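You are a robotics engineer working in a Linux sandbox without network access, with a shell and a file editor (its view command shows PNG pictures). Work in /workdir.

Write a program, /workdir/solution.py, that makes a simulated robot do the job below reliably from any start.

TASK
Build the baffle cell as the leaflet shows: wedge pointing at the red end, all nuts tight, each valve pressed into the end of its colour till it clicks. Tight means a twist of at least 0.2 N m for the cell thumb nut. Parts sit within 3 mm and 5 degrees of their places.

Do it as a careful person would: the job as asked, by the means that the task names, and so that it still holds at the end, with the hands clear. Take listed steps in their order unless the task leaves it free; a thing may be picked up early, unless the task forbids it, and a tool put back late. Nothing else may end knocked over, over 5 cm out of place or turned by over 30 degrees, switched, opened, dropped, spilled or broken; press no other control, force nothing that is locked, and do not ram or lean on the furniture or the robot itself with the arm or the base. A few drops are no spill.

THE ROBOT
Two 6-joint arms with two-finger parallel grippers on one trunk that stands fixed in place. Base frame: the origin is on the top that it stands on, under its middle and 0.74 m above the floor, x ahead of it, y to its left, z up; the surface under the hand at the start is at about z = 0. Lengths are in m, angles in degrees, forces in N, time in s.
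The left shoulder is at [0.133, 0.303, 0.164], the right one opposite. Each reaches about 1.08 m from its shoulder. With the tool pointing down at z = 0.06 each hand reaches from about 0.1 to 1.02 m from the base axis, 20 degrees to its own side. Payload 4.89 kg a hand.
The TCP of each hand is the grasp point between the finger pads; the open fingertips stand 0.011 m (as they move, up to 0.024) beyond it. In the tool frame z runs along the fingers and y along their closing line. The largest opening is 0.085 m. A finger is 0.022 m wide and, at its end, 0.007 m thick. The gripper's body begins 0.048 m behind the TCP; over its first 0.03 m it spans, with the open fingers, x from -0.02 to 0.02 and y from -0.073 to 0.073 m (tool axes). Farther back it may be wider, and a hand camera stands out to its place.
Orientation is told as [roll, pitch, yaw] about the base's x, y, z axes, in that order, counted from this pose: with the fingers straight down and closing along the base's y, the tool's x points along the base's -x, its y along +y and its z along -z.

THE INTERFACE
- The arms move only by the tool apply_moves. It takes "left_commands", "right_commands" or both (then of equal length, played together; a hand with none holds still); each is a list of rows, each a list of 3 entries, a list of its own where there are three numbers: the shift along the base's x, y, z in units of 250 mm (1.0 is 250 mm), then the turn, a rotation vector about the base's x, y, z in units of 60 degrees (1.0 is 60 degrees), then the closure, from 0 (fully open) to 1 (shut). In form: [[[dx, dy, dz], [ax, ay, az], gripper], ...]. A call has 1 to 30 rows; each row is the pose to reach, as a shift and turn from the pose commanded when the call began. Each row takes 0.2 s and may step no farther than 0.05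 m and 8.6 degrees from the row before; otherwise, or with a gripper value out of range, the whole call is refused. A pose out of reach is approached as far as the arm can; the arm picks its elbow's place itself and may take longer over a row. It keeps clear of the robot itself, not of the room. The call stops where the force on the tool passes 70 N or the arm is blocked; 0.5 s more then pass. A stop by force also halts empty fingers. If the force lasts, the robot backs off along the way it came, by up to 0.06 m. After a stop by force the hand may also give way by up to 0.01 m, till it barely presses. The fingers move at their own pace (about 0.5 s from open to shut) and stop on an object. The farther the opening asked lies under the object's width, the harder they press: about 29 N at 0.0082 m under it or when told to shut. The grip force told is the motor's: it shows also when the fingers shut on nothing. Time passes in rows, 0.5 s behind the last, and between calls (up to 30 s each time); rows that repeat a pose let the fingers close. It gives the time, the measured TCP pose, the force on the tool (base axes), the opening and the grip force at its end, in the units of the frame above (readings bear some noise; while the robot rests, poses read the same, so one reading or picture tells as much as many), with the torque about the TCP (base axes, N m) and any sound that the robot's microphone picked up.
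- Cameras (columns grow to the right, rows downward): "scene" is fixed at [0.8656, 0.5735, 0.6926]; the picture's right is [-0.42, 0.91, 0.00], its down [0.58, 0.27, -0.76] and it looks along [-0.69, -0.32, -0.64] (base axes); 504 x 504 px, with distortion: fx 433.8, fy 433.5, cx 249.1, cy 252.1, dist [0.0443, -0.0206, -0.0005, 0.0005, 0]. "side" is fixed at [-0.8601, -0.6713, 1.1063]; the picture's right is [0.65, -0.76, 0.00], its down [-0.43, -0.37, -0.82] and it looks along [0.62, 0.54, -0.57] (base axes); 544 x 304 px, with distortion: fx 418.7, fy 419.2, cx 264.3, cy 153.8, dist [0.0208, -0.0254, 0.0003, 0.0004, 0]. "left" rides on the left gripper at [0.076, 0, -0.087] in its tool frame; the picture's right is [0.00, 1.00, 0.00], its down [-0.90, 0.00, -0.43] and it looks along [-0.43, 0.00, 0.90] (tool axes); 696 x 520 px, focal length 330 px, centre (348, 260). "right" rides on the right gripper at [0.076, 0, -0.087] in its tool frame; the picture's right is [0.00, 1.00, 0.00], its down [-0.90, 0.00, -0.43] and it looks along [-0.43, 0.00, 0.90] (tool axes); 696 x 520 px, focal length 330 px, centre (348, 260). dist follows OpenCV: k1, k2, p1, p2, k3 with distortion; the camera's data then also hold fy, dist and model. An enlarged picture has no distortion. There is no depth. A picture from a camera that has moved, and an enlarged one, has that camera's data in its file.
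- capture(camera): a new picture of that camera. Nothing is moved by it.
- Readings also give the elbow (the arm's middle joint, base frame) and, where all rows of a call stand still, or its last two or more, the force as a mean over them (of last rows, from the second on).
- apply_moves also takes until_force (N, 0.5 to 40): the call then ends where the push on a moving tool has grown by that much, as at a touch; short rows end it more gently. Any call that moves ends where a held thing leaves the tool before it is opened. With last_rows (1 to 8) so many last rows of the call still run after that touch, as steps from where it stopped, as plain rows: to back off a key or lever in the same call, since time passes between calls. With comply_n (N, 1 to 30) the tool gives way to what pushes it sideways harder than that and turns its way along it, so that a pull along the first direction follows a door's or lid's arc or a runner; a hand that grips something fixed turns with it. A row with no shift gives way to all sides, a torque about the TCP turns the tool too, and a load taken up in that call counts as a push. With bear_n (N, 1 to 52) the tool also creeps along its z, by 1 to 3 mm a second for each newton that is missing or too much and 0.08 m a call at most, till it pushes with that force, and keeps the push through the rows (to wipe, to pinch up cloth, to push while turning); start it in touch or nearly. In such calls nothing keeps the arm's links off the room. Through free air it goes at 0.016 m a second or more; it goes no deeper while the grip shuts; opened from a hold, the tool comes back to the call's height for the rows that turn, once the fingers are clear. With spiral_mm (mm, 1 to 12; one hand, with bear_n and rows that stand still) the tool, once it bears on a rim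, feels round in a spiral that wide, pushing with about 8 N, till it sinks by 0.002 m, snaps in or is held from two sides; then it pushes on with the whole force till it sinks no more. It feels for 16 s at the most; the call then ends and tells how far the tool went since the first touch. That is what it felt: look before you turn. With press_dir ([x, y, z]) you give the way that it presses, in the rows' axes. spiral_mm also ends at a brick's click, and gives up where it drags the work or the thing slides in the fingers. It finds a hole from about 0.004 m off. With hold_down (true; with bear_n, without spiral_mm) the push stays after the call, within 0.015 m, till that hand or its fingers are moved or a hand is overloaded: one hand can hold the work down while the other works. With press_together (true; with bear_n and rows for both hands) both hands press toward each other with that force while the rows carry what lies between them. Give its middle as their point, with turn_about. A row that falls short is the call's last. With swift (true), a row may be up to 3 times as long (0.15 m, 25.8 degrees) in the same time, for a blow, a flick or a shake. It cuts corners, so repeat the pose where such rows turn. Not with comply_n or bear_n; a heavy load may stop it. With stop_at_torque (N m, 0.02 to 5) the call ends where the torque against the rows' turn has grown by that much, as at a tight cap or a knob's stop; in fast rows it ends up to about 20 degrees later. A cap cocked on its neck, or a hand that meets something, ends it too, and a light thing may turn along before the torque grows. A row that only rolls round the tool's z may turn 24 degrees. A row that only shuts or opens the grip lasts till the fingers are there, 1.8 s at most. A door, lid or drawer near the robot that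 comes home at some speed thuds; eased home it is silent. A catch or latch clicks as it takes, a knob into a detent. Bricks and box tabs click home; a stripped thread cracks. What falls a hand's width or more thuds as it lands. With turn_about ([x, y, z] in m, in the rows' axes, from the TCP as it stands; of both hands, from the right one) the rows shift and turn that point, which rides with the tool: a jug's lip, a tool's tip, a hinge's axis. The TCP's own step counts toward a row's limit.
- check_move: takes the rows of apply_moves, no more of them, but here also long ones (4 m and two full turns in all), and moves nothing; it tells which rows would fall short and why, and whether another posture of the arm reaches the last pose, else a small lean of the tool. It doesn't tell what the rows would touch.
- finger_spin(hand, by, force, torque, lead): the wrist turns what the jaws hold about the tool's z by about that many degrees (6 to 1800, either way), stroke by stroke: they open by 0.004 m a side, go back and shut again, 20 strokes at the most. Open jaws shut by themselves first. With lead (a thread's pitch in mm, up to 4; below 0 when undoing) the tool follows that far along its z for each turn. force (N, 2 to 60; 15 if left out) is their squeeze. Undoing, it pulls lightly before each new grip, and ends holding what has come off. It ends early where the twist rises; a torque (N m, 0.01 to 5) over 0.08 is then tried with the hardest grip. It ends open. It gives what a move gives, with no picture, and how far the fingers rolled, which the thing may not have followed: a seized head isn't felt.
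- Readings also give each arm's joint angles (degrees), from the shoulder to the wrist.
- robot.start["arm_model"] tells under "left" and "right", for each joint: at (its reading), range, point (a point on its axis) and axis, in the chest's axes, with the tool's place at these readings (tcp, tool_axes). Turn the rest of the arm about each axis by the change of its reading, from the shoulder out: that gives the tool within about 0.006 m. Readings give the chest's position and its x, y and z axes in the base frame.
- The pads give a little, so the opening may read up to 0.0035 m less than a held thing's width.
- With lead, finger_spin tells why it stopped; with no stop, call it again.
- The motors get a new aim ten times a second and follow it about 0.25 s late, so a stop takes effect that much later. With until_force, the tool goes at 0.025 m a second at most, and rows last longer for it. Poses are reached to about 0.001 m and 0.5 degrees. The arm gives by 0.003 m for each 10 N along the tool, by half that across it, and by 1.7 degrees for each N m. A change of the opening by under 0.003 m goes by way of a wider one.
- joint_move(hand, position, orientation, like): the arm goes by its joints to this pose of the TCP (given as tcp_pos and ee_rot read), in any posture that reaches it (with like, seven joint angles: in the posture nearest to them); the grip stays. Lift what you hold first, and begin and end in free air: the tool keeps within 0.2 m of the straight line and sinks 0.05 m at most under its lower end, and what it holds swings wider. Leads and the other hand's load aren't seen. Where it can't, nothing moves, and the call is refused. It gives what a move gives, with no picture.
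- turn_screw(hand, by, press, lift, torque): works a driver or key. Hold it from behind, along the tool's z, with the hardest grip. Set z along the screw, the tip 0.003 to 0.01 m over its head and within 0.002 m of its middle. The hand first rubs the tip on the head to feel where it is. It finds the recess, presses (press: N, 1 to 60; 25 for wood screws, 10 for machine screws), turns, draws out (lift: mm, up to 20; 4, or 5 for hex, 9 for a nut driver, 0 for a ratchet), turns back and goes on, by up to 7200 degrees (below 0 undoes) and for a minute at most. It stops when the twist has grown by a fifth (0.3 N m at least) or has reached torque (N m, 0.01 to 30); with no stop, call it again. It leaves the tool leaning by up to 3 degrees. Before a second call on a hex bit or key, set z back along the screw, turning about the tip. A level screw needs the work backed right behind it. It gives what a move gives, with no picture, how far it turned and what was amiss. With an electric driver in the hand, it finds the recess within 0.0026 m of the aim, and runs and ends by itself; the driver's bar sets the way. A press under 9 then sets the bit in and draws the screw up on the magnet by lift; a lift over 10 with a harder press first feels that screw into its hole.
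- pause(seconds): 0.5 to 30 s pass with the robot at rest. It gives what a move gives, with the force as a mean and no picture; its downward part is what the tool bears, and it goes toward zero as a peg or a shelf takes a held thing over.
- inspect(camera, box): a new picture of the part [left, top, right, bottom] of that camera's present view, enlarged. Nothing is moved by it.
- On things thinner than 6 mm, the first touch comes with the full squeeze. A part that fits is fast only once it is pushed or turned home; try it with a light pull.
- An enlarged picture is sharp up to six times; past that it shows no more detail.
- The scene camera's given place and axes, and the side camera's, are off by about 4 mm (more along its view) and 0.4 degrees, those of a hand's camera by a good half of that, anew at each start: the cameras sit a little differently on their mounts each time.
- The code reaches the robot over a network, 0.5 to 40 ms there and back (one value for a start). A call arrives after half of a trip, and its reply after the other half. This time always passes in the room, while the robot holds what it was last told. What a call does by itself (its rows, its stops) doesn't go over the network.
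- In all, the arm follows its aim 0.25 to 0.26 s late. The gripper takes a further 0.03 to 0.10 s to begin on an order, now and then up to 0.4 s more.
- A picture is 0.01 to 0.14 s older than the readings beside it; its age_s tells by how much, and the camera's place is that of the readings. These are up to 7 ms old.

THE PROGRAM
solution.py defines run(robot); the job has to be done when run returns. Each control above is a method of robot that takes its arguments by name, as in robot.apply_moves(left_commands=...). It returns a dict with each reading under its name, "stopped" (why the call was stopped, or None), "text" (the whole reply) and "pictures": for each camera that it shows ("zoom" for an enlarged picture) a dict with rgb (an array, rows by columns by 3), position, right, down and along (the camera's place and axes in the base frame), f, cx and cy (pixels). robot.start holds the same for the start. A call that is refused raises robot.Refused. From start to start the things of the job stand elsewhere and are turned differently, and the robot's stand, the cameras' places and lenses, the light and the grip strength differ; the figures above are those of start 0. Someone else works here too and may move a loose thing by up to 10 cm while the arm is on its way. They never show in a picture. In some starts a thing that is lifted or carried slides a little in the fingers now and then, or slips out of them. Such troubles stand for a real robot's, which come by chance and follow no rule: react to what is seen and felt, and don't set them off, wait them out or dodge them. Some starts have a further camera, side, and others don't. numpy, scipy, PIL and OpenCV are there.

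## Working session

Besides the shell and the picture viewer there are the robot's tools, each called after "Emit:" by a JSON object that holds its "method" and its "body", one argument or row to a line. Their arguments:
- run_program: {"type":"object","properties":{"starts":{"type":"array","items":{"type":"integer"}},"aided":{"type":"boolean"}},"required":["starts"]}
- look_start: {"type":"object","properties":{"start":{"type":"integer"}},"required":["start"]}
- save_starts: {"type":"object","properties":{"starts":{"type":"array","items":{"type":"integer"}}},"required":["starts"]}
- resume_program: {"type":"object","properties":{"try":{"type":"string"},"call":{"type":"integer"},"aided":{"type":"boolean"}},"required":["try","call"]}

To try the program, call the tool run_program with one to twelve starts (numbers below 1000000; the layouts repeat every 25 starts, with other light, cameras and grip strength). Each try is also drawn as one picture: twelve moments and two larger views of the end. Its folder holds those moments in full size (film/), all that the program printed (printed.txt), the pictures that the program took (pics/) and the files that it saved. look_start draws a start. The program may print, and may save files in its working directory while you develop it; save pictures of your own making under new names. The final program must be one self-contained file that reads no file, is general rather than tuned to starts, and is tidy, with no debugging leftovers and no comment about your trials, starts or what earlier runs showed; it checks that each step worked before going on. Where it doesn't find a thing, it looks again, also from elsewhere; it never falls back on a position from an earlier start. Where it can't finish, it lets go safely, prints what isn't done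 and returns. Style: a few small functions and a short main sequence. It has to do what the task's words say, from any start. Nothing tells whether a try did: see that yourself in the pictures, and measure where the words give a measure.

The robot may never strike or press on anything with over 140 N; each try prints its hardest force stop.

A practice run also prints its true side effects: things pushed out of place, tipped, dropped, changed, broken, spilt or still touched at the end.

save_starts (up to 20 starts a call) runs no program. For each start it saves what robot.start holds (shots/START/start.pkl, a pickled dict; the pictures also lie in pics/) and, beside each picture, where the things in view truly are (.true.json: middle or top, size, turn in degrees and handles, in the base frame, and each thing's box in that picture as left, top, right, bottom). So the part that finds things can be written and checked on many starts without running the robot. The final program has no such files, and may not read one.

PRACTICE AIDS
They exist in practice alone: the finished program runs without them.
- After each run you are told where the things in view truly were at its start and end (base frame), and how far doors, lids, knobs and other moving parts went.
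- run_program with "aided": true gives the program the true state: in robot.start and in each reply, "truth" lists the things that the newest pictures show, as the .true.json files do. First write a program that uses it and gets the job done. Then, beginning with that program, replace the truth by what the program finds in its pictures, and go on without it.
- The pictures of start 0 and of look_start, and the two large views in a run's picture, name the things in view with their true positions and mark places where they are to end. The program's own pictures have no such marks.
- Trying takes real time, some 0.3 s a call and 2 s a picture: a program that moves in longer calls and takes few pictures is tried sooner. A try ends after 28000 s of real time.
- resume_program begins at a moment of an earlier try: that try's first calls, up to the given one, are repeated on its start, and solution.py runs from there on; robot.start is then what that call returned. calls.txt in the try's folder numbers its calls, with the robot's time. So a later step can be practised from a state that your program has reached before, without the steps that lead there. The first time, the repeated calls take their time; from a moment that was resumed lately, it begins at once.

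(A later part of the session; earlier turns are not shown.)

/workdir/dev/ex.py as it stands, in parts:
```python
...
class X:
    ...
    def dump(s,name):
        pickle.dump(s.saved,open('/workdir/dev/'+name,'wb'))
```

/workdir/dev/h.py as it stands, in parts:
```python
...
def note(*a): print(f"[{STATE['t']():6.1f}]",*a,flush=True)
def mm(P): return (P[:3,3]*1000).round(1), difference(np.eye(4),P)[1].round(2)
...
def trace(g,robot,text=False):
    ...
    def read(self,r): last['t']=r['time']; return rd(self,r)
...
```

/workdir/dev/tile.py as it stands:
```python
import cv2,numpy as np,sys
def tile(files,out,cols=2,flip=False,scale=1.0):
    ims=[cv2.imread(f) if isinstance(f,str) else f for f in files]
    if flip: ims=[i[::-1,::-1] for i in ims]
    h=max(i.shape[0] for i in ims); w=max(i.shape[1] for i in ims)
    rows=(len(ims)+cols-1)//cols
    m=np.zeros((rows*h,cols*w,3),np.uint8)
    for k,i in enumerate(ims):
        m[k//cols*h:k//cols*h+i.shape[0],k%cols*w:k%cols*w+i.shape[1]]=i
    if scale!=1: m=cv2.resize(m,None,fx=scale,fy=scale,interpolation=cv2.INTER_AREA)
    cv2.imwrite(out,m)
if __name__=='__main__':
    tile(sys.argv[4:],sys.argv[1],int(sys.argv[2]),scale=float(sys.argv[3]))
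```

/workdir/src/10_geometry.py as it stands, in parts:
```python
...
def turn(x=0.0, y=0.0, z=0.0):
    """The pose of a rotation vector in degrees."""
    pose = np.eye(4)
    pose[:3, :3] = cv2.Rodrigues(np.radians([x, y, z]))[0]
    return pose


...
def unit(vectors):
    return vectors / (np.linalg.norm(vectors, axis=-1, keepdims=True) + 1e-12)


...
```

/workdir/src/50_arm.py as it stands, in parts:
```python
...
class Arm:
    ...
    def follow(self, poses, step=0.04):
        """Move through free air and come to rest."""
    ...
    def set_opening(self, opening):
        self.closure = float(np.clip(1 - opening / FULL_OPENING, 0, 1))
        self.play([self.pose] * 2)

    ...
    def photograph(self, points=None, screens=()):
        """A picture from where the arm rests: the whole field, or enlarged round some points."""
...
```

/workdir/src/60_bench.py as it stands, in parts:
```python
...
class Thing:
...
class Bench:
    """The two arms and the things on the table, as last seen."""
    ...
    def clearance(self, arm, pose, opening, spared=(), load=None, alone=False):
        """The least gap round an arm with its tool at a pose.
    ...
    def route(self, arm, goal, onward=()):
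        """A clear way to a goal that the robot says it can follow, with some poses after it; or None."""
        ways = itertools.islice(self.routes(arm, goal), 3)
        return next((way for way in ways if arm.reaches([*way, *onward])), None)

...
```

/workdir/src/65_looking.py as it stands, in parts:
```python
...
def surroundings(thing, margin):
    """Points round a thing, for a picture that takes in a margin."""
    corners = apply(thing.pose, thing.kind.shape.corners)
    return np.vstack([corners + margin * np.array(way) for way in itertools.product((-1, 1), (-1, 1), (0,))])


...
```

```bash
cd /workdir; cat src/65_looking.py src/70_plans.py src/80_handling.py
```

```text
# ---------------------------------------------------------------- looking at things

FLAT = (5, 5, 0, 0, 0, 3)                          # spreads for fit(): sliding on the table, and free
LOOSE = (8, 8, 4, 4, 4, 15)
RECOGNISED = 0.5                                   # the least match that shows a thing to be there


def surroundings(thing, margin):
    """Points round a thing, for a picture that takes in a margin."""
    corners = apply(thing.pose, thing.kind.shape.corners)
    return np.vstack([corners + margin * np.array(way) for way in itertools.product((-1, 1), (-1, 1), (0,))])


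def viewpoints(bench, arm, thing, height):
    """The clear tool poses from which an arm's camera sees a thing from a height."""
    edges, screens = apply(thing.pose, thing.kind.shape.edges[::5, :3]), bench.screens(thing)[2:]
    found = []
    for slant, yaw in itertools.product((0.33, 0.55), range(0, 360, 30)):
        seen_at = CAMERA[:3, 3] + height * np.array([-slant, 0, 1])
        pose = shift(*edges.mean(0)) @ turn(z=yaw) @ DOWN @ shift(*-seen_at)
        if bench.clearance(arm, pose, arm.width, alone=True) > 0.015:
            view = arm.view_at(pose, screens=[(arm.posture(pose), np.eye(4)), *screens])
            if view.shows(edges).mean() > 0.65:
                found.append(pose)
        if yaw == 330 and len(found) > 5:
            break
    return found


def walk_round(bench, arm, thing, heights):
    """Bring an arm to rest at one viewpoint for each height, each from another side."""
    bench.park(bench.other(arm))
    visited = []
    for height in heights:
        def effort(pose):
            novelty = min([gap(pose, earlier)[1] for earlier in visited] + [90])
            return abs(arm.posture(pose).roll - arm.posture(arm.pose).roll) - 4 * novelty

        ways = (bench.route(arm, pose) for pose in sorted(viewpoints(bench, arm, thing, height), key=effort)[:4])
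        way = next(filter(None, ways), None)
        if way:
            arm.follow(way)
            visited.append(arm.pose)
            yield


def calibrate(bench, arm):
    """Learn how an arm's camera sits by looking at both ends of the cell from several sides."""
    cell, views = bench.cell, []
    for _ in walk_round(bench, arm, cell, (0.3, 0.22, 0.3, 0.22)):
        for x in (-120, 120):
            views.append(arm.photograph(apply(cell.pose, oblong(70, 120, 25, x)), bench.screens(cell)))
    if len(views) < 6:
        raise Setback(f"the {arm.name} camera has too few views of the cell")
    pose = fit(CELL.shape, cell.pose, views, FLAT, 0.012, camera_spread=(3, 3, 3, 0.4, 0.4, 0.4))
    if match(CELL.shape, pose, views) < RECOGNISED:
        raise Lost("the cell base is not where it was")
    bench.place_cell(pose)
    arm.mount, arm.calibrated = inverse(camera_pose(views[0].picture)) @ views[0].pose, True


def valve_guesses(shape, guess, views):
    """A valve may stand, lean or lie: its cap tells its axis, and the rest how it is turned about that."""
    cap, to_cap = Shape(shape.solids[:1]), shift(z=0.05)
    middle = fit(cap, guess, views, (10, 10, 20, 0, 0, 0), 0.012) @ to_cap
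    leans = [turn()] + [turn(z=heading) @ turn(y=lean) for lean in (50, 95) for heading in range(0, 360, 45)]
    starts = [shift(*middle[:3, 3]) @ lean @ inverse(to_cap) for lean in leans]
    axis = best_fit(cap, starts, views, (8, 8, 8, 20, 20, 20), 0.004)
    poses = [axis @ to_cap @ turn(x=flip) @ turn(z=angle) @ inverse(to_cap) for flip in (0, 180) for angle in range(0, 360, 10)]
    poses = [pose for pose in poses if tilt(pose) < 110]
    return sorted(poses, key=lambda pose: -match(shape, pose, views, 1.2 * MM))[:6]


def recognise(kind, guess, views):
    """The pose of a thing that some views show near a guess."""
    if kind in VALVES:
        pose = best_fit(kind.shape, valve_guesses(kind.shape, guess, views), views, LOOSE, 0.002)
    else:
        turns = range(0, 360, 30) if kind is WEDGE else (0,)
        pose = best_fit(kind.shape, [guess @ turn(z=angle) for angle in turns], views, LOOSE, 0.008)
    if tilt(pose) < 4:
        pose = moved(pose, UP * -pose[2, 3] * (pose[2, 3] < 2 * MM), swing(pose[:3, 2], UP))
        pose = fit(kind.shape, pose, views, FLAT, 0.002)
    return pose


def examine(bench, thing):
    """Measure a thing from two sides, with the arm that is better placed for it."""
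    def awkwardness(arm):
        return abs(np.linalg.norm((thing.pose[:3, 3] - arm.foot)[:2]) - 0.55) + 0.15 * (gap(arm.pose, arm.parked)[0] < 0.01)

    for arm in sorted(bench.arms, key=awkwardness):
        margin = 0.045 if thing.kind in VALVES else 0.015
        views = [arm.photograph(surroundings(thing, margin), bench.screens(thing))
                 for _ in walk_round(bench, arm, thing, (0.2, 0.2))]
        if len(views) > 1:
            pose = recognise(thing.kind, thing.pose, views)
            if match(thing.kind.shape, pose, views) > RECOGNISED:
                thing.pose = pose
                return
    raise Lost(f"the {thing.kind.name} is not where it was")


def confirm(bench, arm, thing):
    """Look at a thing from where the arm rests, and follow a small shift of it."""
    shape = thing.kind.shape
    views = [arm.photograph(surroundings(thing, 0.008), bench.screens(thing))]
    pose = fit(shape, thing.pose, views, FLAT, 0.004)
    if match(shape, pose, views) < RECOGNISED:
        raise Lost(f"the {thing.kind.name} is not where it was")
    return pose


def survey(bench, attempt):
    """Look the table over with both cameras and note where the cell and the loose things are."""
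    views = []
    for arm in bench.arms[::-1]:
        bench.park(bench.other(arm))
        for y in (0.3, 0.02, -0.27) if arm.side > 0 else (0.62, 0.3, 0):
            x = (0.33, 0.39, 0.27)[attempt % 3]
            bench.travel(arm, shift(x, -arm.side * y, 0.36) @ turn(z=arm.side * 90) @ DOWN)
            arm.set_opening(FULL_OPENING)
            screens = [(each.posture(each.pose), np.eye(4)) for each in bench.arms]
            views.append(arm.photograph(screens=[*screens, (TRUNK, np.eye(4))]))
    table = PlanView(views)
    bench.place_cell(table.find(CELL, 0)[1])
    table.favour(bench.cell.pose[:3, 3])
    bench.things = [bench.cell] + [thing for thing in bench.things if thing.seat is not None]
    wanted = list(INVENTORY)
    for thing in bench.things:
        table.claim(thing.kind, thing.pose)
        wanted.remove(thing.kind)
    for kind in wanted:
        heights = (0.004, -0.02, -0.04) if kind in VALVES else (0,)
        score, pose = max((table.find(kind, height) for height in heights), key=lambda found: found[0])
        if score > 0.1:
            bench.things.append(Thing(kind, pose))
            table.claim(kind, pose)
# ---------------------------------------------------------------- choosing a hand and a grip

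PLAY = 0.012                                       # how much wider than a part the fingers come to it
LIFT, HOVER = 0.015, 0.055                         # a part is lifted straight up, then drawn back to this far off
ENOUGH_ROOM = 0.006
LEANS = (0,), (15, -15, 30, -30), (45, -45, 58, -58)


@dataclass(eq=False)
class Transfer:
    """One way to take a thing to a goal."""
    arm: Arm
    grip: np.ndarray          # the tool's pose in the thing's frame
    width: float
    goal: np.ndarray
    merit: float


def drawn_back(pose):
    return moved(pose, LIFT * UP) @ shift(z=LIFT - HOVER)


def grip_pose(kind, x, angle, width, lean):
    tips = max(kind.tips, 2 + 11 * np.sin(np.radians(abs(lean))))
    return shift(x * MM, 0, tips * MM) @ turn(z=angle) @ turn(y=lean) @ DOWN @ shift(z=-fingertip_reach(width * MM))


def transfers(bench, thing, pose, goals, grips, leans):
    """The ways to take a thing from a pose to one of some goals with room for the arm, the best first."""
    known = {}

    def merit_at(arm, low, high, opening, load):
        key = arm, opening, (low.round(4) + 0.0).tobytes()
        if key not in known:
            room = functools.partial(bench.clearance, arm, opening=opening, spared=[thing], alone=True)
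            known[key] = None
            if room(low) > 0.5 * MM and room(high, load=load) > 2 * MM:
                known[key] = min(room(moved(low, 0.004 * UP)), ENOUGH_ROOM) / MM - abs(arm.posture(low).roll) / 150
        return known[key]

    found = []
    for arm, (x, angle, width), lean in itertools.product(bench.arms, grips, leans):
        grip = grip_pose(thing.kind, x, angle, width, lean)
        load = thing.kind.shape, inverse(grip)
        first = merit_at(arm, pose @ grip, drawn_back(pose @ grip), width * MM + PLAY, load)
        for goal in goals if first is not None else ():
            second = merit_at(arm, goal @ grip, moved(goal @ grip, HOVER * UP), width * MM + PLAY / 2, load)
            if second is not None:
                effort = abs(lean) / 12 + abs(x) / 60 + gap(arm.pose, pose)[0]
                found.append(Transfer(arm, grip, width * MM, goal, first + second - effort))
    return sorted(found, key=lambda transfer: -transfer.merit)


def choose(bench, thing, goals, grips, lean_sets):
    """The best transfer that the robot itself says it can make, with the way to its start; or None."""
    for leans in lean_sets:
        for transfer in transfers(bench, thing, thing.pose, goals, grips, leans)[:5]:
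            arm, start, end = transfer.arm, thing.pose @ transfer.grip, transfer.goal @ transfer.grip
            bench.park(bench.other(arm))
            arm.set_opening(transfer.width + PLAY)
            high = [moved(pose, 0.1 * UP) for pose in (drawn_back(start), end)]
            way = bench.route(arm, drawn_back(start), [start, start, high[0], *crossing(arm, *high, 0), end, end])
            if way:
                return transfer, way
    return None


def rests(bench, thing, seats):
    """Free poses on the table near the cell from which a thing is easy to take to its seat."""
    kind, cell = thing.kind, bench.cell.pose[:3, 3]
    places = [shift(x, cell[1] + y) for x in (0.24, 0.31, 0.38) for y in np.arange(-0.35, 0.3, 0.05)]
    places.sort(key=lambda place: gap(place, thing.pose)[0])
    for place, angle in itertools.product(places, range(0, 360 // min(2, len(kind.alike)), 45)):
        pose = place @ turn(z=angle)
        if all(parting(kind.shape, pose, *obstacle) > 0.025 for obstacle in bench.obstacles([thing])):
            if any(transfer.merit > 8 for transfer in transfers(bench, thing, pose, seats, kind.grips[:8], (0,))):
                yield pose
# ---------------------------------------------------------------- taking and placing


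def check_hold(arm, width):
    if abs(arm.width - width + 0.001) > 0.004:
        name, arm.held = arm.held.kind.name, None
        raise Lost(f"the {name} is not in the hand")


def look_in_hand(bench, arm):
    """Measure how the held thing sits in the fingers."""
    thing, shape = arm.held, arm.held.kind.shape
    thing.pose = arm.pose @ arm.load
    view = arm.photograph(surroundings(thing, 0.006))
    views = [arm.view_at(np.eye(4), view.picture)]
    load = fit(shape, arm.load, views, (2, 1, 0.3, 0.3, 1, 2), 0.002)
    if gap(load, arm.load)[0] > 1.2 * MM or match(shape, load, views) < RECOGNISED:
        load = fit(shape, arm.load, views, (6, 1, 6, 1, 10, 4), 0.008)
    if match(shape, load, views) < RECOGNISED:
        raise Setback(f"the {thing.kind.name} sits badly in the hand")
    arm.load, thing.pose = load, arm.pose @ load


def take(bench, thing, transfer, way):
    arm = transfer.arm
    arm.follow(way)
    thing.pose = confirm(bench, arm, thing)
    grasp = thing.pose @ transfer.grip
    arm.aim(moved(grasp, LIFT * UP))
    if arm.feel(grasp, 6):
        if gap(arm.pose, grasp)[0] > 0.003:
            raise Setback(f"the fingers met something beside the {thing.kind.name}")
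        arm.follow([moved(arm.pose, MM * UP)])
    arm.set_opening(0)
    arm.held, arm.load = thing, inverse(arm.pose) @ thing.pose
    check_hold(arm, transfer.width)
    arm.follow([moved(arm.pose, LIFT * UP), drawn_back(arm.pose)], step=0.015)
    check_hold(arm, transfer.width)


def holding_at(arm, pose, height=0.0):
    """The tool pose that puts the held thing a height over a pose."""
    return moved(pose, height * UP) @ inverse(arm.load)


def height_over(arm, pose):
    return (arm.pose @ arm.load)[2, 3] - pose[2, 3]


def let_go(arm):
    thing, arm.held = arm.held, None
    thing.pose = arm.pose @ arm.load
    arm.set_opening(arm.width + PLAY / 2 + 0.001)
    arm.follow([moved(arm.pose, HOVER * UP)], step=0.015)


def set_down(bench, arm, pose):
    """Stand the held thing on the table."""
    bench.travel(arm, holding_at(arm, pose, HOVER))
    look_in_hand(bench, arm)
    arm.follow([holding_at(arm, pose, 0.012)], step=0.02)
    arm.feel(holding_at(arm, pose, -0.002), 3)
    let_go(arm)


def present(bench, arm, seat, entry, width):
    """Bring the held thing to just over its entry, by a fresh look at it and at the cell. Tells its goal."""
    bench.travel(arm, holding_at(arm, bench.cell.pose @ seat, max(entry + 0.02, 0.045)))
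    check_hold(arm, width)
    look_in_hand(bench, arm)
    bench.place_cell(confirm(bench, arm, bench.cell))
    goal = bench.cell.pose @ seat
    arm.aim(holding_at(arm, goal, entry + 0.003))
    return goal


def lower(arm, goal, depth, force):
    """Lower the held thing to within a depth of its goal, feeling round for the way in if it stops short."""
    arm.feel(holding_at(arm, goal, -0.002), force)
    if height_over(arm, goal) > depth:
        arm.play([arm.pose] * 3, bear_n=8, spiral_mm=3, press_dir=[0, 0, -1])
        if height_over(arm, goal) > depth:
            raise Setback(f"the {arm.held.kind.name} does not go on")
```

```bash
cd /workdir; cat solution.py; cat dev/h.py; cat dev/vis.py; cat src/00*.py
```

```text
import sys
sys.path.insert(0,'/workdir/dev')
import h,vis
from vis import *
from h import note,mm
def run(robot):
    h.trace(vars(vis),robot)
    b=Bench(robot)
    for arm in b.arms: arm.follow([moved(arm.pose,UP*(0.38-arm.pose[2,3]))])
    survey(b,0)
    for arm in b.arms:
        calibrate(b,arm); note(arm.name,*mm(arm.mount))
    for t in b.things:
        if t.kind in VALVES:
            try: examine(b,t)
            except Setback as e: note(e)
    for kind,x,y,z,entry in [(WEDGE,-52,0,13,6),(DIAMOND,0,0,13,6),(BAR,52,0,13,6),(STRIP,0,33,13,38),(STRIP,0,-33,13,38),(WINDOW,0,0,23,28)]:
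        t=[t for t in b.things if t.kind is kind and t.seat is None][0]
        note(kind.name)
        try:
            examine(b,t)
            seats=[b.cell.pose@shift(x*MM,y*MM,z*MM)@turn(z=a) for a in kind.alike]
            tr,way=choose(b,t,seats,kind.grips,LEANS); arm=tr.arm
            seat=inverse(b.cell.pose)@tr.goal
            note(arm.name,tr.merit)
            take(b,t,tr,way); note('width',arm.width,'load',*mm(arm.load))
            goal=present(b,arm,seat,entry*MM,tr.width)
            lower(arm,goal,0.0015,8); note('height',height_over(arm,goal))
            let_go(arm); t.seat=seat; t.pose=goal
            confirm(b,arm,t); note('goal',*mm(goal))
        except Setback as e:
            note(e); break
    pickle.dump(([(k.name,t.pose,t.seat) for t in b.things for k in [t.kind]],[(a.mount,a.bias,a.closure) for a in b.arms]),open('state.pkl','wb'))
"""development harness: tracing and overlays"""
import vis,time,os,pickle
from vis import *
STATE={'n':0,'out':'.'}
def note(*a): print(f"[{STATE['t']():6.1f}]",*a,flush=True)
def mm(P): return (P[:3,3]*1000).round(1), difference(np.eye(4),P)[1].round(2)
def overlay(tag,shape,pose,views):
    STATE['n']+=1
    tile([draw(v,[(shape,pose)]) for v in views],f"{STATE['out']}/o{STATE['n']:03d}_{tag}.jpg",min(4,len(views)))
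def trace(g,robot,text=False):
    last={'t':robot.start['time']}; STATE['t']=lambda:last['t']
    A=g['Arm']; rd=A.read
    def read(self,r): last['t']=r['time']; return rd(self,r)
    A.read=read
    m=g['match']; import sys
    def match(shape,pose,views,*a):
        r=m(shape,pose,views,*a); f=sys._getframe(1).f_code.co_name
        if f in('calibrate','examine','confirm','look_in_hand','check_seated'):
            note(f,round(r,2),*mm(pose)); overlay(f,shape,pose,views)
            if f in('examine','look_in_hand'):
                pickle.dump(dict(pose=pose,views=[(cv2.imencode('.png',v.picture['rgb'])[1],{k:x for k,x in v.picture.items() if k!='rgb'},v.pose,v.screens[0][1],v.screens[0][0].corners) for v in views]),open(f"{STATE['out']}/o{STATE['n']:03d}_{f}.pkl",'wb'))
        return r
    g['match']=match
    pl=A.play
    def play(self,poses,**o):
        r=pl(self,poses,**o)
        if o or r: note('play',o,r and r[:40],'off',(difference(poses[-1],self.pose)[0]*1000).round(1),'F',self.reply[self.name+'_ft_force'],'w',self.width,[l for l in self.reply['text'].split('\n') if text or 'sound' in l or 'spiral' in l or 'click' in l])
        return r
    A.play=play
    am=A.aim
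    def aim(self,t):
        t0=last['t']; am(self,t); d=difference(t,self.pose); note('aim',(d[0]*1000).round(2),d[1].round(2),round(last['t']-t0,1))
    A.aim=aim
import pickle,glob,json,sys,os
for f in sorted(glob.glob('/workdir/src/[1-8]*.py')): exec(compile(open(f).read(),f,'exec'))
from tile import tile
np.set_printoptions(precision=3,suppress=True,linewidth=170)
def campose(p):
    T=np.eye(4); R=np.c_[p['right'],p['down'],p['along']]
    T[:3,:3]=Rotation.from_matrix(R).as_matrix(); T[:3,3]=p['position']; return T
def draw(view,items,im=None):
    im=np.ascontiguousarray(view.picture['rgb'][:,:,::-1]).copy() if im is None else im
    for shape,pose in items:
        s=silhouette(shape,pose,view); o,c=find_edges(view,*s,1.35*MM)
        for (u,v),ok in zip(view.pixels(s[0]),c*(abs(o)<0.45*MM)):
            cv2.circle(im,(int(round(u*8)),int(round(v*8))),10,(0,255,0) if ok>0.5 else (255,0,255),-1,cv2.LINE_AA,3)
    return im
def ortho(view,pose,z,hx,hy,res):
    xs=np.arange(-hx,hx,res)+res/2; ys=-(np.arange(-hy,hy,res)+res/2)
    X,Y=np.meshgrid(xs,ys); P=np.stack([X,Y,np.full(X.shape,z)],-1)*MM
    return np.clip(view.sample(apply(pose,P)),0,255).astype(np.uint8)[:,:,::-1].copy()
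def joint(make,theta,pose,pics,mount,spread_pose,spread_mount,reach,tspread=3):
    """fit shape parameters, pose and mount"""
    keys=list(theta); drift=np.zeros(12+len(keys)); views=[View(p,None) for p in pics]
    for w in narrowing(reach)+[0.8*MM]*2:
        sh=make(**theta); D=[]
        for k in keys:
            for e in (0.002,-0.002):
                s2=make(**{**theta,k:theta[k]+e})
                if s2.edges.shape==sh.edges.shape: break
            D.append((s2.edges[:,:3]-sh.edges[:,:3])/e/MM)
        R,O,W=[],[],[]
        for v in views:
            v.pose=campose(v.picture)@mount
            tones=sh.tones; sh.tones=np.arange(len(tones)); p,a,o,idx=silhouette(sh,pose,v); sh.tones=tones
            off,c=find_edges(v,p,a,o,tones[idx],w)
            b=inverse(v.pose)
            R.append(np.c_[twist_rows(p,o,pose[:3,3]),-twist_rows(apply(b,p),o@b[:3,:3].T,0),np.array([np.sum(d[idx]@pose[:3,:3].T*o,1) for d in D]).T.reshape(len(p),len(D))]); O.append(off/MM); W.append(c)
        R,O,W=np.vstack(R),np.concatenate(O),np.concatenate(W)
        ch=solve_robustly(R,O,W,np.r_[spread_pose,spread_mount,[tspread]*len(keys)],drift,w/MM/2); drift+=ch
        pose=moved(pose,ch[:3]*MM,ch[3:6]); mount=mount@moved(np.eye(4),ch[6:9]*MM,ch[9:12])
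        theta={k:theta[k]+d for k,d in zip(keys,ch[12:])}
    print('mad',np.median(abs(O[W>.5])).round(3),'pose',pose[:3,3]*1000,difference(np.eye(4),pose)[1],'mount',mount[:3,3]*1000,difference(np.eye(4),mount)[1],'match',np.array([match(sh,pose,[v]) for v in views]).round(2))
    print({k:round(float(v),2) for k,v in theta.items()})
    return theta,pose,mount,views
KINDS={'baffle cell base':CELL,'yellow wedge baffle':WEDGE,'green diamond baffle':DIAMOND,'orange bar baffle':BAR,'black spacer strip':STRIP,'clear cell window':WINDOW,'cell thumb nut':NUT,'red cell valve':RED_VALVE,'blue cell valve':BLUE_VALVE,'fitting stand':STAND,'leaflet':LEAFLET}
def true_things(things):
    out=[]
    for t in things:
        k=KINDS.get(t['name'])
        if k is None: continue
        P=shift(t['centre'][0],t['centre'][1],t['foot_top_z'][0])@turn(z=t['yaw'])
        if k is WEDGE: P=P@shift(0.0025)
        if k in(RED_VALVE,BLUE_VALVE): P=P@shift(0,-0.005)
        if k is LEAFLET:
            P=P@turn(z=90)
            if P[0,0]<0: P=P@turn(z=180)
            P=P@shift(-0.0965)
        th=Thing(k,P); th.true=t; out.append(th)
    return out
def layout(s):
    seen={}
    for f in glob.glob(f'/workdir/shots/{s%25}/pics/*.true.json'):
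        for t in json.load(open(f))['things']: seen[(t['name'],tuple(t['centre']))]=t
    return list(seen.values())
class Fake:
    class Refused(Exception): pass
    def __init__(s,n): s.start=pickle.load(open(f'/workdir/shots/{n}/start.pkl','rb'))
    def check_move(s,**k): return {'text':'ok'}
def survey_views(s):
    b=Bench(Fake(s%25)); V=[]
    for o in pickle.load(open(f'/workdir/dev/sv/{s}.pkl','rb')):
        arm=b.arms[o['name']=='right']; idle=b.other(arm); arm.pose=o['pose']; idle.pose=o['other']; arm.width=o['width']
        V.append(arm.view_at(arm.pose,o['pic'],[(a.posture(a.pose),np.eye(4)) for a in b.arms]+[(TRUNK,np.eye(4))]))
    return b,V
SV=sorted(int(os.path.basename(f)[:-4]) for f in glob.glob('/workdir/dev/sv/*.pkl'))cat: 'src/00*.py': No such file or directory
```

```bash
cd /workdir; ls runs; ls runs/012_start9 | head -80; tail -5 runs/012_start9/calls.txt; cat runs/012_start9/printed.txt | cut -c1-200 | tail -90
```

```text
003_start0
004_start0
005_start0
006_start3
007_start3
008_start14
008_start18
008_start3
008_start6
009_start3
010_start100
010_start101
010_start104
010_start106
010_start107
010_start108
010_start111
010_start113
010_start118
010_start120
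010_start122
010_start123
011_start4
012_start14
012_start9
calls.txt
film
film.png
o001_calibrate.jpg
o002_calibrate.jpg
o003_examine.jpg
o003_examine.pkl
o004_examine.jpg
o004_examine.pkl
o005_examine.jpg
o005_examine.pkl
o006_examine.jpg
o006_examine.pkl
o007_confirm.jpg
o008_look_in_hand.jpg
o008_look_in_hand.pkl
o009_look_in_hand.jpg
o009_look_in_hand.pkl
o010_confirm.jpg
o011_confirm.jpg
o012_examine.jpg
o012_examine.pkl
o013_confirm.jpg
o014_look_in_hand.jpg
o014_look_in_hand.pkl
o015_look_in_hand.jpg
o015_look_in_hand.pkl
o016_confirm.jpg
o017_confirm.jpg
o018_examine.jpg
o018_examine.pkl
o019_confirm.jpg
o020_look_in_hand.jpg
o020_look_in_hand.pkl
o021_look_in_hand.jpg
o021_look_in_hand.pkl
o022_confirm.jpg
o023_confirm.jpg
o024_examine.jpg
o024_examine.pkl
o025_confirm.jpg
o026_look_in_hand.jpg
o026_look_in_hand.pkl
o027_look_in_hand.jpg
o027_look_in_hand.pkl
o028_confirm.jpg
o029_confirm.jpg
o030_examine.jpg
o030_examine.pkl
o031_confirm.jpg
o032_look_in_hand.jpg
o032_look_in_hand.pkl
o033_look_in_hand.jpg
o033_look_in_hand.pkl
o034_confirm.jpg
o035_confirm.jpg
o036_examine.jpg
o036_examine.pkl
o037_confirm.jpg
o038_look_in_hand.jpg
o038_look_in_hand.pkl
o039_look_in_hand.jpg
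o039_look_in_hand.pkl
o040_confirm.jpg
o041_confirm.jpg
pics
printed.txt
solution.py
state.pkl
267 453.0 s apply_moves
268 456.3 s apply_moves
269 457.5 s apply_moves
270 459.6 s apply_moves
271 459.6 s inspect
[ 161.9] wedge baffle
[ 172.6] examine 0.99 [ 107.5 -204.2    0. ] [-0.   -0.   68.28]
[ 174.8] left 10.65345287727031
[ 178.8] confirm 1.0 [ 107.3 -204.3    0. ] [-0.   -0.   68.03]
[ 188.5] aim [-0.23 -0.46  0.67] [ 0.04  0.09 -0.03] 9.7
[ 190.8] play {'until_force': 6} None off [ 0.5  0.2 -0.7] F [-0.6, 0.5, 0.9] w 0.0385 []
[ 194.1] width 0.026 load [-4.4 -0.4 25.2] [-179.8     0.05   -0.47]
[ 202.6] look_in_hand 0.91 [-4.6 -0.5 25.3] [-179.8     0.4    -0.22]
[ 202.6] look_in_hand 0.91 [-4.6 -0.5 25.3] [-179.8     0.4    -0.22]
[ 202.6] confirm 0.66 [215.7  48.7   0. ] [-0.   -0.   -8.28]
[ 209.3] aim [-0.33 -0.12 -0.38] [ 0.    0.04 -0.07] 6.7
[ 210.9] play {'until_force': 8} stopped in row 5 (left hand): the force  off [0.3 0.4 1.7] F [0.1, 0.4, 0.2] w 0.026 []
[ 210.9] height -0.0002734042801495525
[ 214.2] confirm 1.0 [164.7  56.3  13. ] [-0.  -0.  -8.5]
[ 214.2] goal [164.2  56.2  13. ] [-0.   -0.   -8.28]
[ 214.2] diamond baffle
[ 222.0] examine 0.77 [ 266.1 -124.5   -0. ] [ 0.    0.   75.06]
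[ 223.8] left 11.290410051764768
[ 226.2] confirm 0.94 [ 266.  -124.8   -0. ] [-0.    0.   74.95]
[ 236.0] aim [-0.48  0.63 -0.19] [-0.05 -0.13  0.05] 9.8
[ 238.2] play {'until_force': 6} None off [0.  0.2 0.5] F [-0.8, 0.5, 0.7] w 0.035 []
[ 241.5] width 0.023 load [-0.1 -0.2 26.8] [-169.36  -60.89   -0.35]
[ 246.9] look_in_hand 0.97 [-0.1 -0.5 26.9] [-169.25  -61.13   -0.23]
[ 246.9] look_in_hand 0.97 [-0.1 -0.5 26.9] [-169.25  -61.13   -0.23]
[ 246.9] confirm 0.88 [216.1  48.5   0. ] [-0.   -0.   -8.14]
[ 249.0] aim [-0.27 -0.08  0.03] [ 0.02 -0.02  0.12] 2.1
[ 250.6] play {'until_force': 8} stopped in row 6 (left hand): the force  off [-0.3 -0.1  2.5] F [0.7, -0.1, 0.9] w 0.023 []
[ 250.6] height 0.0005318882356258742
[ 253.9] confirm 0.95 [215.6  48.1  13. ] [ -0.     0.   172.05]
[ 253.9] goal [216.1  48.5  13. ] [ -0.     0.   171.86]
[ 253.9] bar baffle
[ 262.0] examine 0.98 [ 232.9 -180.6    0. ] [ -0.    -0.   139.04]
[ 263.8] left 11.509462083188502
[ 266.2] confirm 1.0 [ 233.  -180.6    0. ] [ -0.    -0.   139.09]
[ 269.6] aim [-0.21  0.09  0.34] [-0.01  0.14  0.11] 3.4
[ 272.0] play {'until_force': 6} None off [ 1.  -0.3 -0.2] F [-0.9, -0.1, -0.2] w 0.0443 []
[ 275.3] width 0.0321 load [ 0.9 -0.3 25.3] [179.8    0.17   0.16]
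[ 278.8] look_in_hand 0.94 [ 0.8 -0.4 25.3] [179.8   -0.08   0.18]
[ 278.8] look_in_hand 0.94 [ 0.8 -0.4 25.3] [179.8   -0.08   0.18]
[ 278.8] confirm 0.66 [216.   48.9  -0. ] [-0.   -0.   -8.59]
[ 282.4] aim [ 0.19  0.25 -0.6 ] [ 0.03  0.18 -0.16] 3.6
[ 284.3] play {'until_force': 8} None off [-0.6 -0.3  1.8] F [-0.7, 0.3, 3.9] w 0.0321 []
[ 284.3] height -0.00019786177993274222
[ 287.6] confirm 0.94 [266.9  40.7  13. ] [ -0.     0.   171.44]
[ 287.6] goal [267.4  41.1  13. ] [ -0.     0.   171.41]
[ 287.6] spacer strip
[ 297.8] examine 0.96 [254.6 410.5  -0. ] [-0.    0.   90.14]
[ 319.4] right 4.420513612475474
[ 327.1] confirm 0.89 [253.7 411.   -0. ] [-0.   0.  90.2]
[ 333.7] aim [-0.24  0.14  0.48] [-0.1 -0.3  0. ] 6.6
[ 336.0] play {'until_force': 6} None off [-0.  -0.2 -0. ] F [0.0, 0.3, 0.0] w 0.0336 []
[ 339.3] width 0.0218 load [-27.3  -0.1  26.1] [  0.   179.8    0.31]
[ 345.7] look_in_hand 0.85 [-27.5   0.   26.1] [ -0.07 179.73   0.32]
[ 345.7] look_in_hand 0.85 [-27.5   0.   26.1] [ -0.07 179.73   0.32]
[ 345.7] confirm 0.94 [215.4  48.6  -0. ] [-0.    0.   -8.25]
[ 353.8] aim [ 0.13  0.29 -0.17] [ 0.2  -0.06 -0.19] 8.1
[ 357.7] play {'until_force': 8} stopped in row 17 (right hand): the forc off [ 0.4 -0.7  2. ] F [-0.3, -0.1, 1.3] w 0.0218 []
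[ 357.7] height 1.720984906708814e-05
[ 361.2] confirm 0.76 [221.1  80.6  13. ] [  0.     0.   172.09]
[ 361.2] goal [220.2  81.3  13. ] [  0.     0.   171.75]
[ 361.2] spacer strip
[ 368.8] examine 0.92 [180.5 252.9  -0. ] [-0.    0.   94.54]
[ 370.4] right 8.028090716731528
[ 372.4] confirm 0.91 [180.3 253.2  -0. ] [-0.    0.   94.52]
[ 378.9] aim [-0.11 -0.27  0.33] [ 0.12 -0.19 -0.12] 6.5
[ 381.3] play {'until_force': 6} None off [ 0.1 -0.1  0.1] F [-0.6, 0.5, -0.7] w 0.0342 []
[ 384.6] width 0.0221 load [-27.1   0.   26.4] [  0.19 179.9    0.47]
[ 391.6] look_in_hand 0.83 [-27.4   0.1  26.4] [  0.12 179.76   0.47]
[ 391.6] look_in_hand 0.83 [-27.4   0.1  26.4] [  0.12 179.76   0.47]
[ 391.6] confirm 0.86 [215.2  49.2  -0. ] [-0.   0.  -8.5]
[ 398.1] aim [ 0.04  0.14 -0.5 ] [ 0.11  0.03 -0.02] 6.5
[ 402.2] play {'until_force': 8} None off [ 0.  -0.8  1.4] F [1.2, 0.3, 3.8] w 0.0221 []
[ 402.2] height -0.0006728490119325987
[ 405.6] confirm 0.77 [210.4  15.7  13. ] [  0.     0.   171.59]
[ 405.6] goal [210.3  16.6  13. ] [  0.    0.  171.5]
[ 405.6] window
[ 413.8] examine 0.88 [332.1 320.4  -0. ] [-0.    0.   93.92]
[ 416.4] right 11.323012564535965
[ 421.1] confirm 1.0 [331.7 320.5  -0. ] [-0.    0.   94.05]
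[ 430.9] aim [0.02 0.33 0.48] [-0.35 -0.24 -0.15] 9.8
[ 433.3] play {'until_force': 6} None off [-0.3  0.3  0.1] F [-0.6, 0.3, 0.0] w 0.0341 []
[ 436.6] width 0.0216 load [-0.3 -0.4 37.3] [-142.72 -109.42   -0.19]
[ 443.4] look_in_hand 0.59 [-0.1  0.1 37.4] [-142.7  -109.58   -0.39]
[ 443.4] look_in_hand 0.59 [-0.1  0.1 37.4] [-142.7  -109.58   -0.39]
[ 443.4] confirm 0.66 [215.   48.6  -0. ] [-0.    0.   -8.11]
[ 453.0] aim [ 0.37 -0.47  0.7 ] [-0.17 -0.27 -0.13] 9.6
[ 456.3] play {'until_force': 8} stopped in row 14 (right hand): the forc off [ 0.6 -0.1  1.7] F [0.1, 0.2, -2.2] w 0.0216 []
[ 456.3] height -0.0002982470970265272
[ 459.6] confirm 0.9 [215.9  48.4  23. ] [  0.     0.   172.13]
[ 459.6] goal [215.   48.6  23. ] [  0.     0.   171.89]
```

View /workdir/start0/pics/000_scene.png

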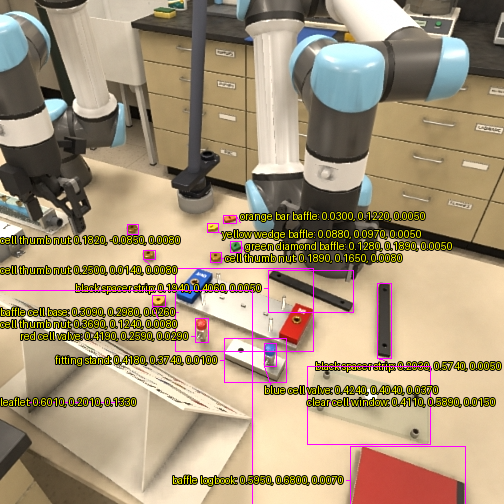

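```bash
cd /workdir; head -30 runs/012_start9/printed.txt | cut -c1-200; cat dev/tile.py; python3 - <<'E'
import sys; sys.path.insert(0,'dev')
import cv2,numpy as np
fs=['o003_examine','o004_examine','o005_examine']
ims=[cv2.imread(f'runs/012_start9/{f}.jpg') for f in fs]
print([i.shape for i in ims])
ims.append(np.hstack([cv2.imread(f'runs/012_start9/{f}.jpg') for f in ['o038_look_in_hand','o040_confirm']]))
w=min(i.shape[1] for i in ims)
cv2.imwrite('/tmp/a.jpg',np.vstack([i[:,:w] for i in ims]))
E
```

```text
[  92.5] calibrate 0.93 [215.8  48.4  -0. ] [-0.    0.   -8.16]
[  92.5] left [-0.7  1.8  0.4] [-0.03 -0.08 -0.1 ]
[ 126.2] calibrate 0.85 [215.2  48.6   0. ] [-0.   -0.   -8.14]
[ 126.2] right [ 0.4 -0.7  4.2] [ 0.02 -0.07 -0.07]
[ 134.8] examine 0.47 [415.9  -6.6  -0. ] [ -0.    -0.   167.89]
[ 152.8] examine 0.71 [416.3  -6.8  -0. ] [ -0.   -0.  167.1]
[ 161.9] examine 0.62 [355.4 147.8  -0. ] [ -0.     0.   154.86]
[ 161.9] wedge baffle
[ 172.6] examine 0.99 [ 107.5 -204.2    0. ] [-0.   -0.   68.28]
[ 174.8] left 10.65345287727031
[ 178.8] confirm 1.0 [ 107.3 -204.3    0. ] [-0.   -0.   68.03]
[ 188.5] aim [-0.23 -0.46  0.67] [ 0.04  0.09 -0.03] 9.7
[ 190.8] play {'until_force': 6} None off [ 0.5  0.2 -0.7] F [-0.6, 0.5, 0.9] w 0.0385 []
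[ 194.1] width 0.026 load [-4.4 -0.4 25.2] [-179.8     0.05   -0.47]
[ 202.6] look_in_hand 0.91 [-4.6 -0.5 25.3] [-179.8     0.4    -0.22]
[ 202.6] look_in_hand 0.91 [-4.6 -0.5 25.3] [-179.8     0.4    -0.22]
[ 202.6] confirm 0.66 [215.7  48.7   0. ] [-0.   -0.   -8.28]
[ 209.3] aim [-0.33 -0.12 -0.38] [ 0.    0.04 -0.07] 6.7
[ 210.9] play {'until_force': 8} stopped in row 5 (left hand): the force  off [0.3 0.4 1.7] F [0.1, 0.4, 0.2] w 0.026 []
[ 210.9] height -0.0002734042801495525
[ 214.2] confirm 1.0 [164.7  56.3  13. ] [-0.  -0.  -8.5]
[ 214.2] goal [164.2  56.2  13. ] [-0.   -0.   -8.28]
[ 214.2] diamond baffle
[ 222.0] examine 0.77 [ 266.1 -124.5   -0. ] [ 0.    0.   75.06]
[ 223.8] left 11.290410051764768
[ 226.2] confirm 0.94 [ 266.  -124.8   -0. ] [-0.    0.   74.95]
[ 236.0] aim [-0.48  0.63 -0.19] [-0.05 -0.13  0.05] 9.8
[ 238.2] play {'until_force': 6} None off [0.  0.2 0.5] F [-0.8, 0.5, 0.7] w 0.035 []
[ 241.5] width 0.023 load [-0.1 -0.2 26.8] [-169.36  -60.89   -0.35]
[ 246.9] look_in_hand 0.97 [-0.1 -0.5 26.9] [-169.25  -61.13   -0.23]
import cv2,numpy as np,sys
def tile(files,out,cols=2,flip=False,scale=1.0):
    ims=[cv2.imread(f) if isinstance(f,str) else f for f in files]
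    if flip: ims=[i[::-1,::-1] for i in ims]
    h=max(i.shape[0] for i in ims); w=max(i.shape[1] for i in ims)
    rows=(len(ims)+cols-1)//cols
    m=np.zeros((rows*h,cols*w,3),np.uint8)
    for k,i in enumerate(ims):
        m[k//cols*h:k//cols*h+i.shape[0],k%cols*w:k%cols*w+i.shape[1]]=i
    if scale!=1: m=cv2.resize(m,None,fx=scale,fy=scale,interpolation=cv2.INTER_AREA)
    cv2.imwrite(out,m)
if __name__=='__main__':
    tile(sys.argv[4:],sys.argv[1],int(sys.argv[2]),scale=float(sys.argv[3]))
[(520, 1392, 3), (520, 1392, 3), (520, 1392, 3)]
```

View /tmp/a.jpg

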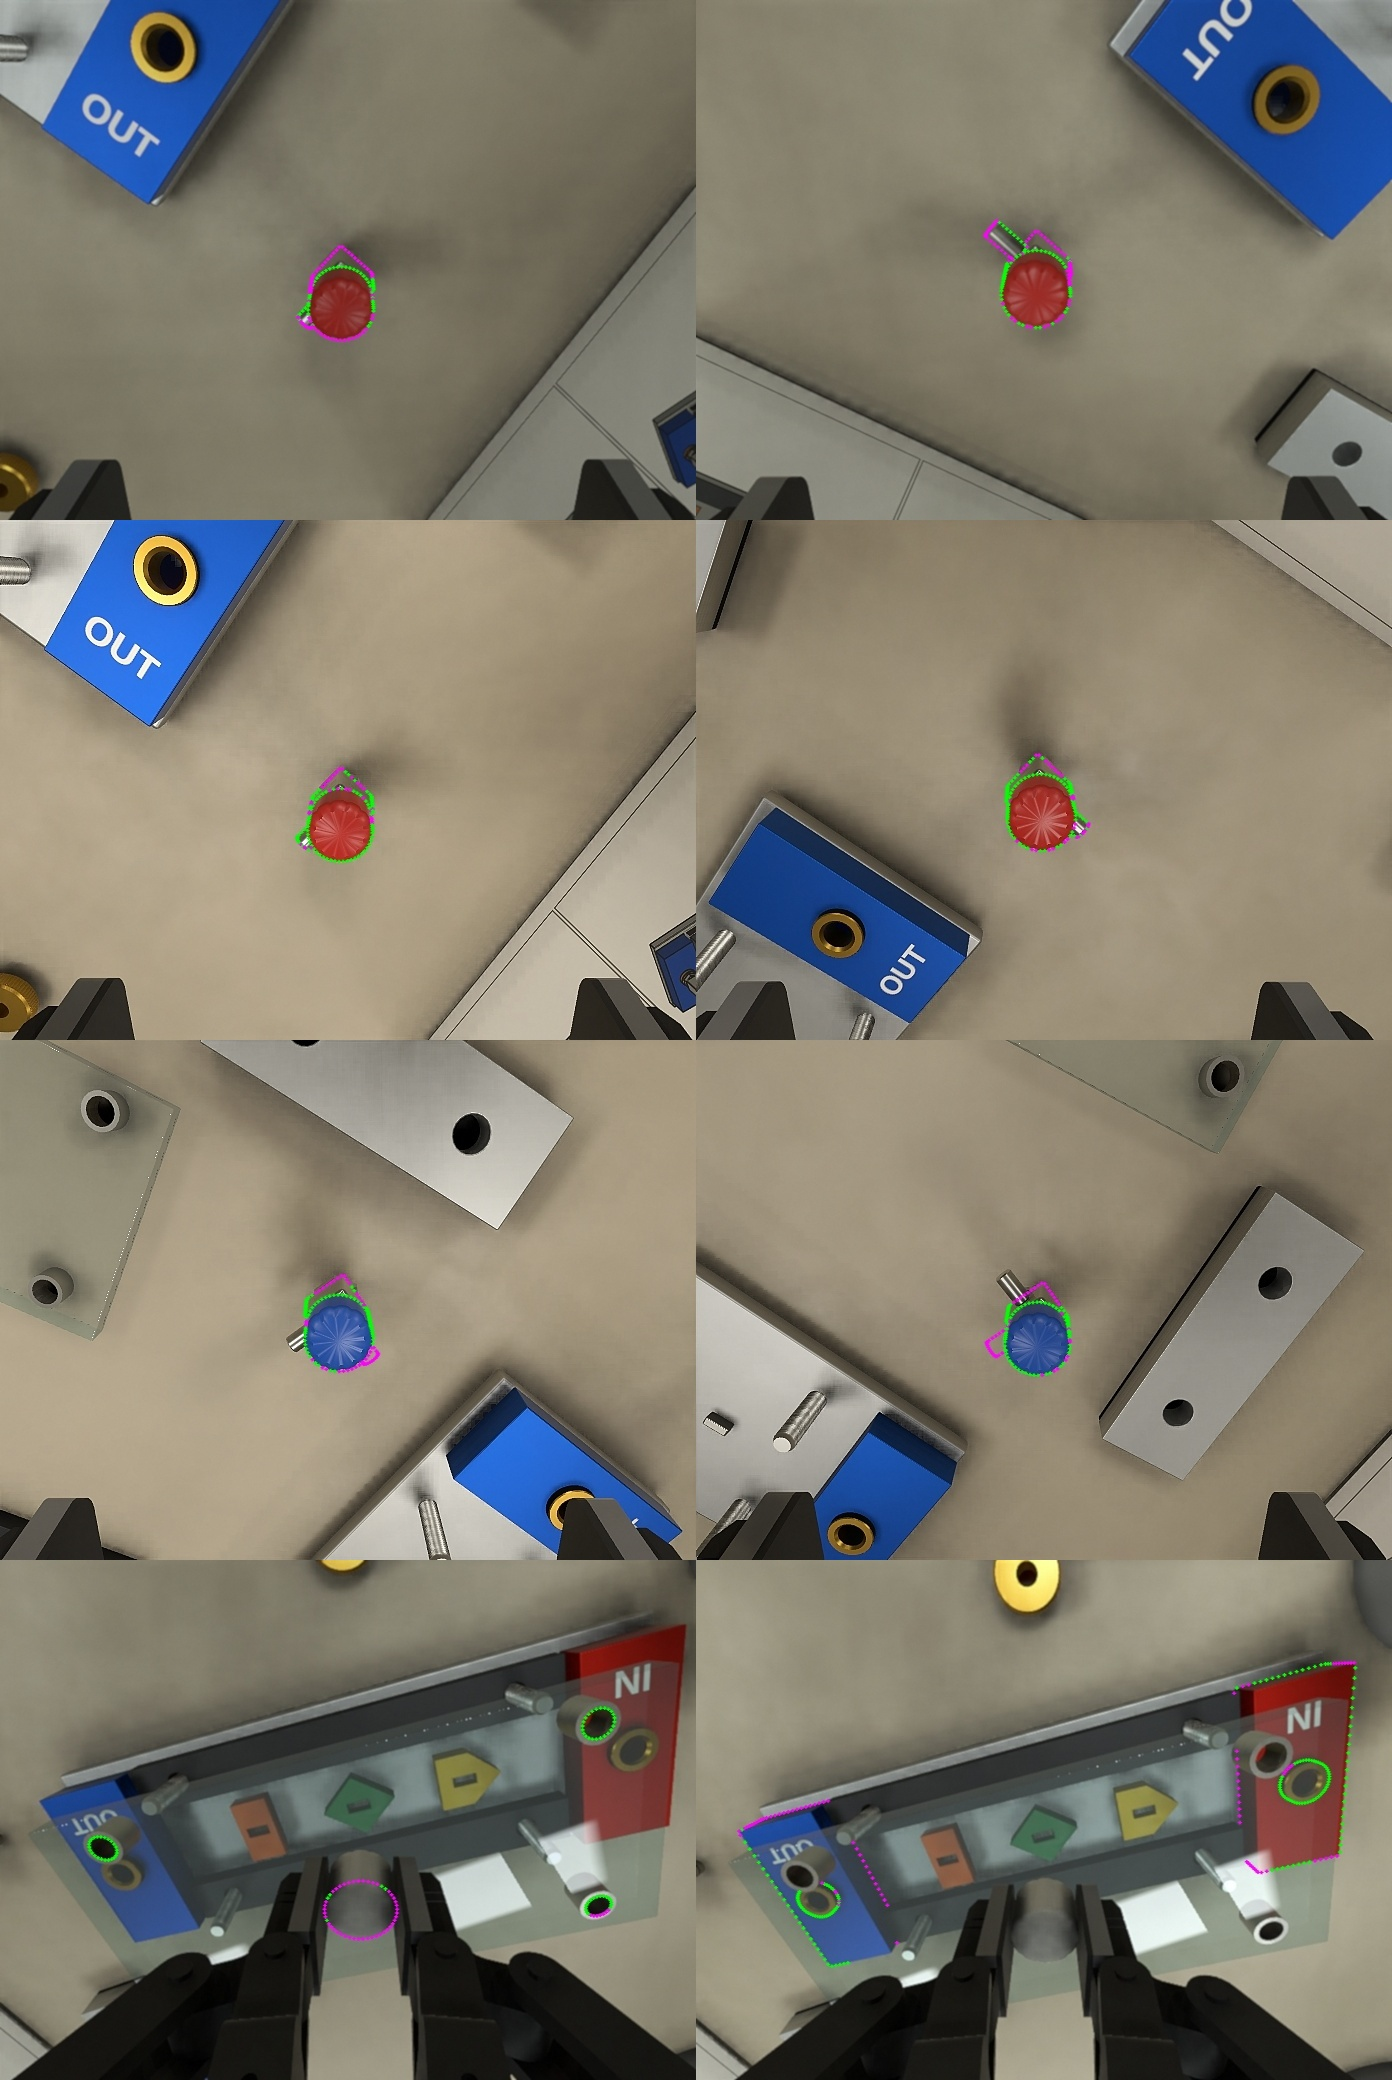

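```bash
cd /workdir; cat >> dev/h.py <<'E'
def restore(robot,run,layout_no):
    base=pickle.load(open(f'/workdir/shots/{layout_no}/start.pkl','rb'))
    st=dict(robot.start)
    for k in ('arm_model','chest position'): st.setdefault(k,base[k])
    pics=dict(st.get('pictures') or {})
    for n in ('left','right'):
        if n not in pics: pics[n]=robot.capture(camera=n)['pictures'][n]
    st['pictures']=pics
    if 'left_tcp_pos' not in st: st={**robot.pause(seconds=0.5),**st}
    robot.start=st
    things,arms=pickle.load(open(f'/workdir/runs/{run}/state.pkl','rb'))
    b=vis.Bench(robot); K={k.name:k for k in vis.INVENTORY}
    b.things=[vis.Thing(K[n],p,s) for n,p,s in things]; b.cell=b.things[0]
    for a,(m,bi,c) in zip(b.arms,arms): a.mount,a.bias,a.closure,a.calibrated=m,bi,c,True; a.read(robot.start)
    return b
def store(b):
    pickle.dump(([(t.kind.name,t.pose,t.seat) for t in b.things],[(a.mount,a.bias,a.closure) for a in b.arms]),open('state.pkl','wb'))
E
cat > solution.py <<'E'
import sys
sys.path.insert(0,'/workdir/dev')
import h,vis
from vis import *
from h import note,mm
def run(robot):
    print(list(robot.start))
    b=h.restore(robot,'012_start9',9)
    h.trace(vars(vis),robot)
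    for t in b.things: print(t.kind.name,*mm(t.pose))
    arm=b.arms[1]
    v=[t for t in b.things if t.kind is RED_VALVE][0]
    pics=[]
    arm.set_opening(0.085)
    for lean,yaw in [(35,0),(35,45),(35,90),(35,135),(35,180),(35,225),(35,270),(35,315),(0,0),(0,90),(0,180),(0,270)]:
        # camera looks at the valve from 0.13 m, 60 degrees off the vertical
        pose=turn(z=yaw)@turn(y=lean)@DOWN
        for sgn in (1,-1):
            pose=turn(z=yaw)@turn(y=sgn*lean)@DOWN
            look=(pose@CAMERA)[:3,2]
            if look[2]>-0.93: break
        look=(pose@CAMERA)[:3,:3]@unit(np.array([0,-0.25,1]))
        cam=v.pose[:3,3]+[0,0,0.03]-0.17*look
        pose[:3,3]=cam-pose[:3,:3]@CAMERA[:3,3]
        if b.clearance(arm,pose,arm.width)<0.012: continue
        way=b.route(arm,pose)
        if not way: continue
        arm.follow(way)
        view=arm.photograph(surroundings(v,0.01)); pics.append(view.picture); note(lean,yaw,look)
    pickle.dump((pics,arm.mount,v.pose),open('valve.pkl','wb'))
E
```

```text
(no output)
```

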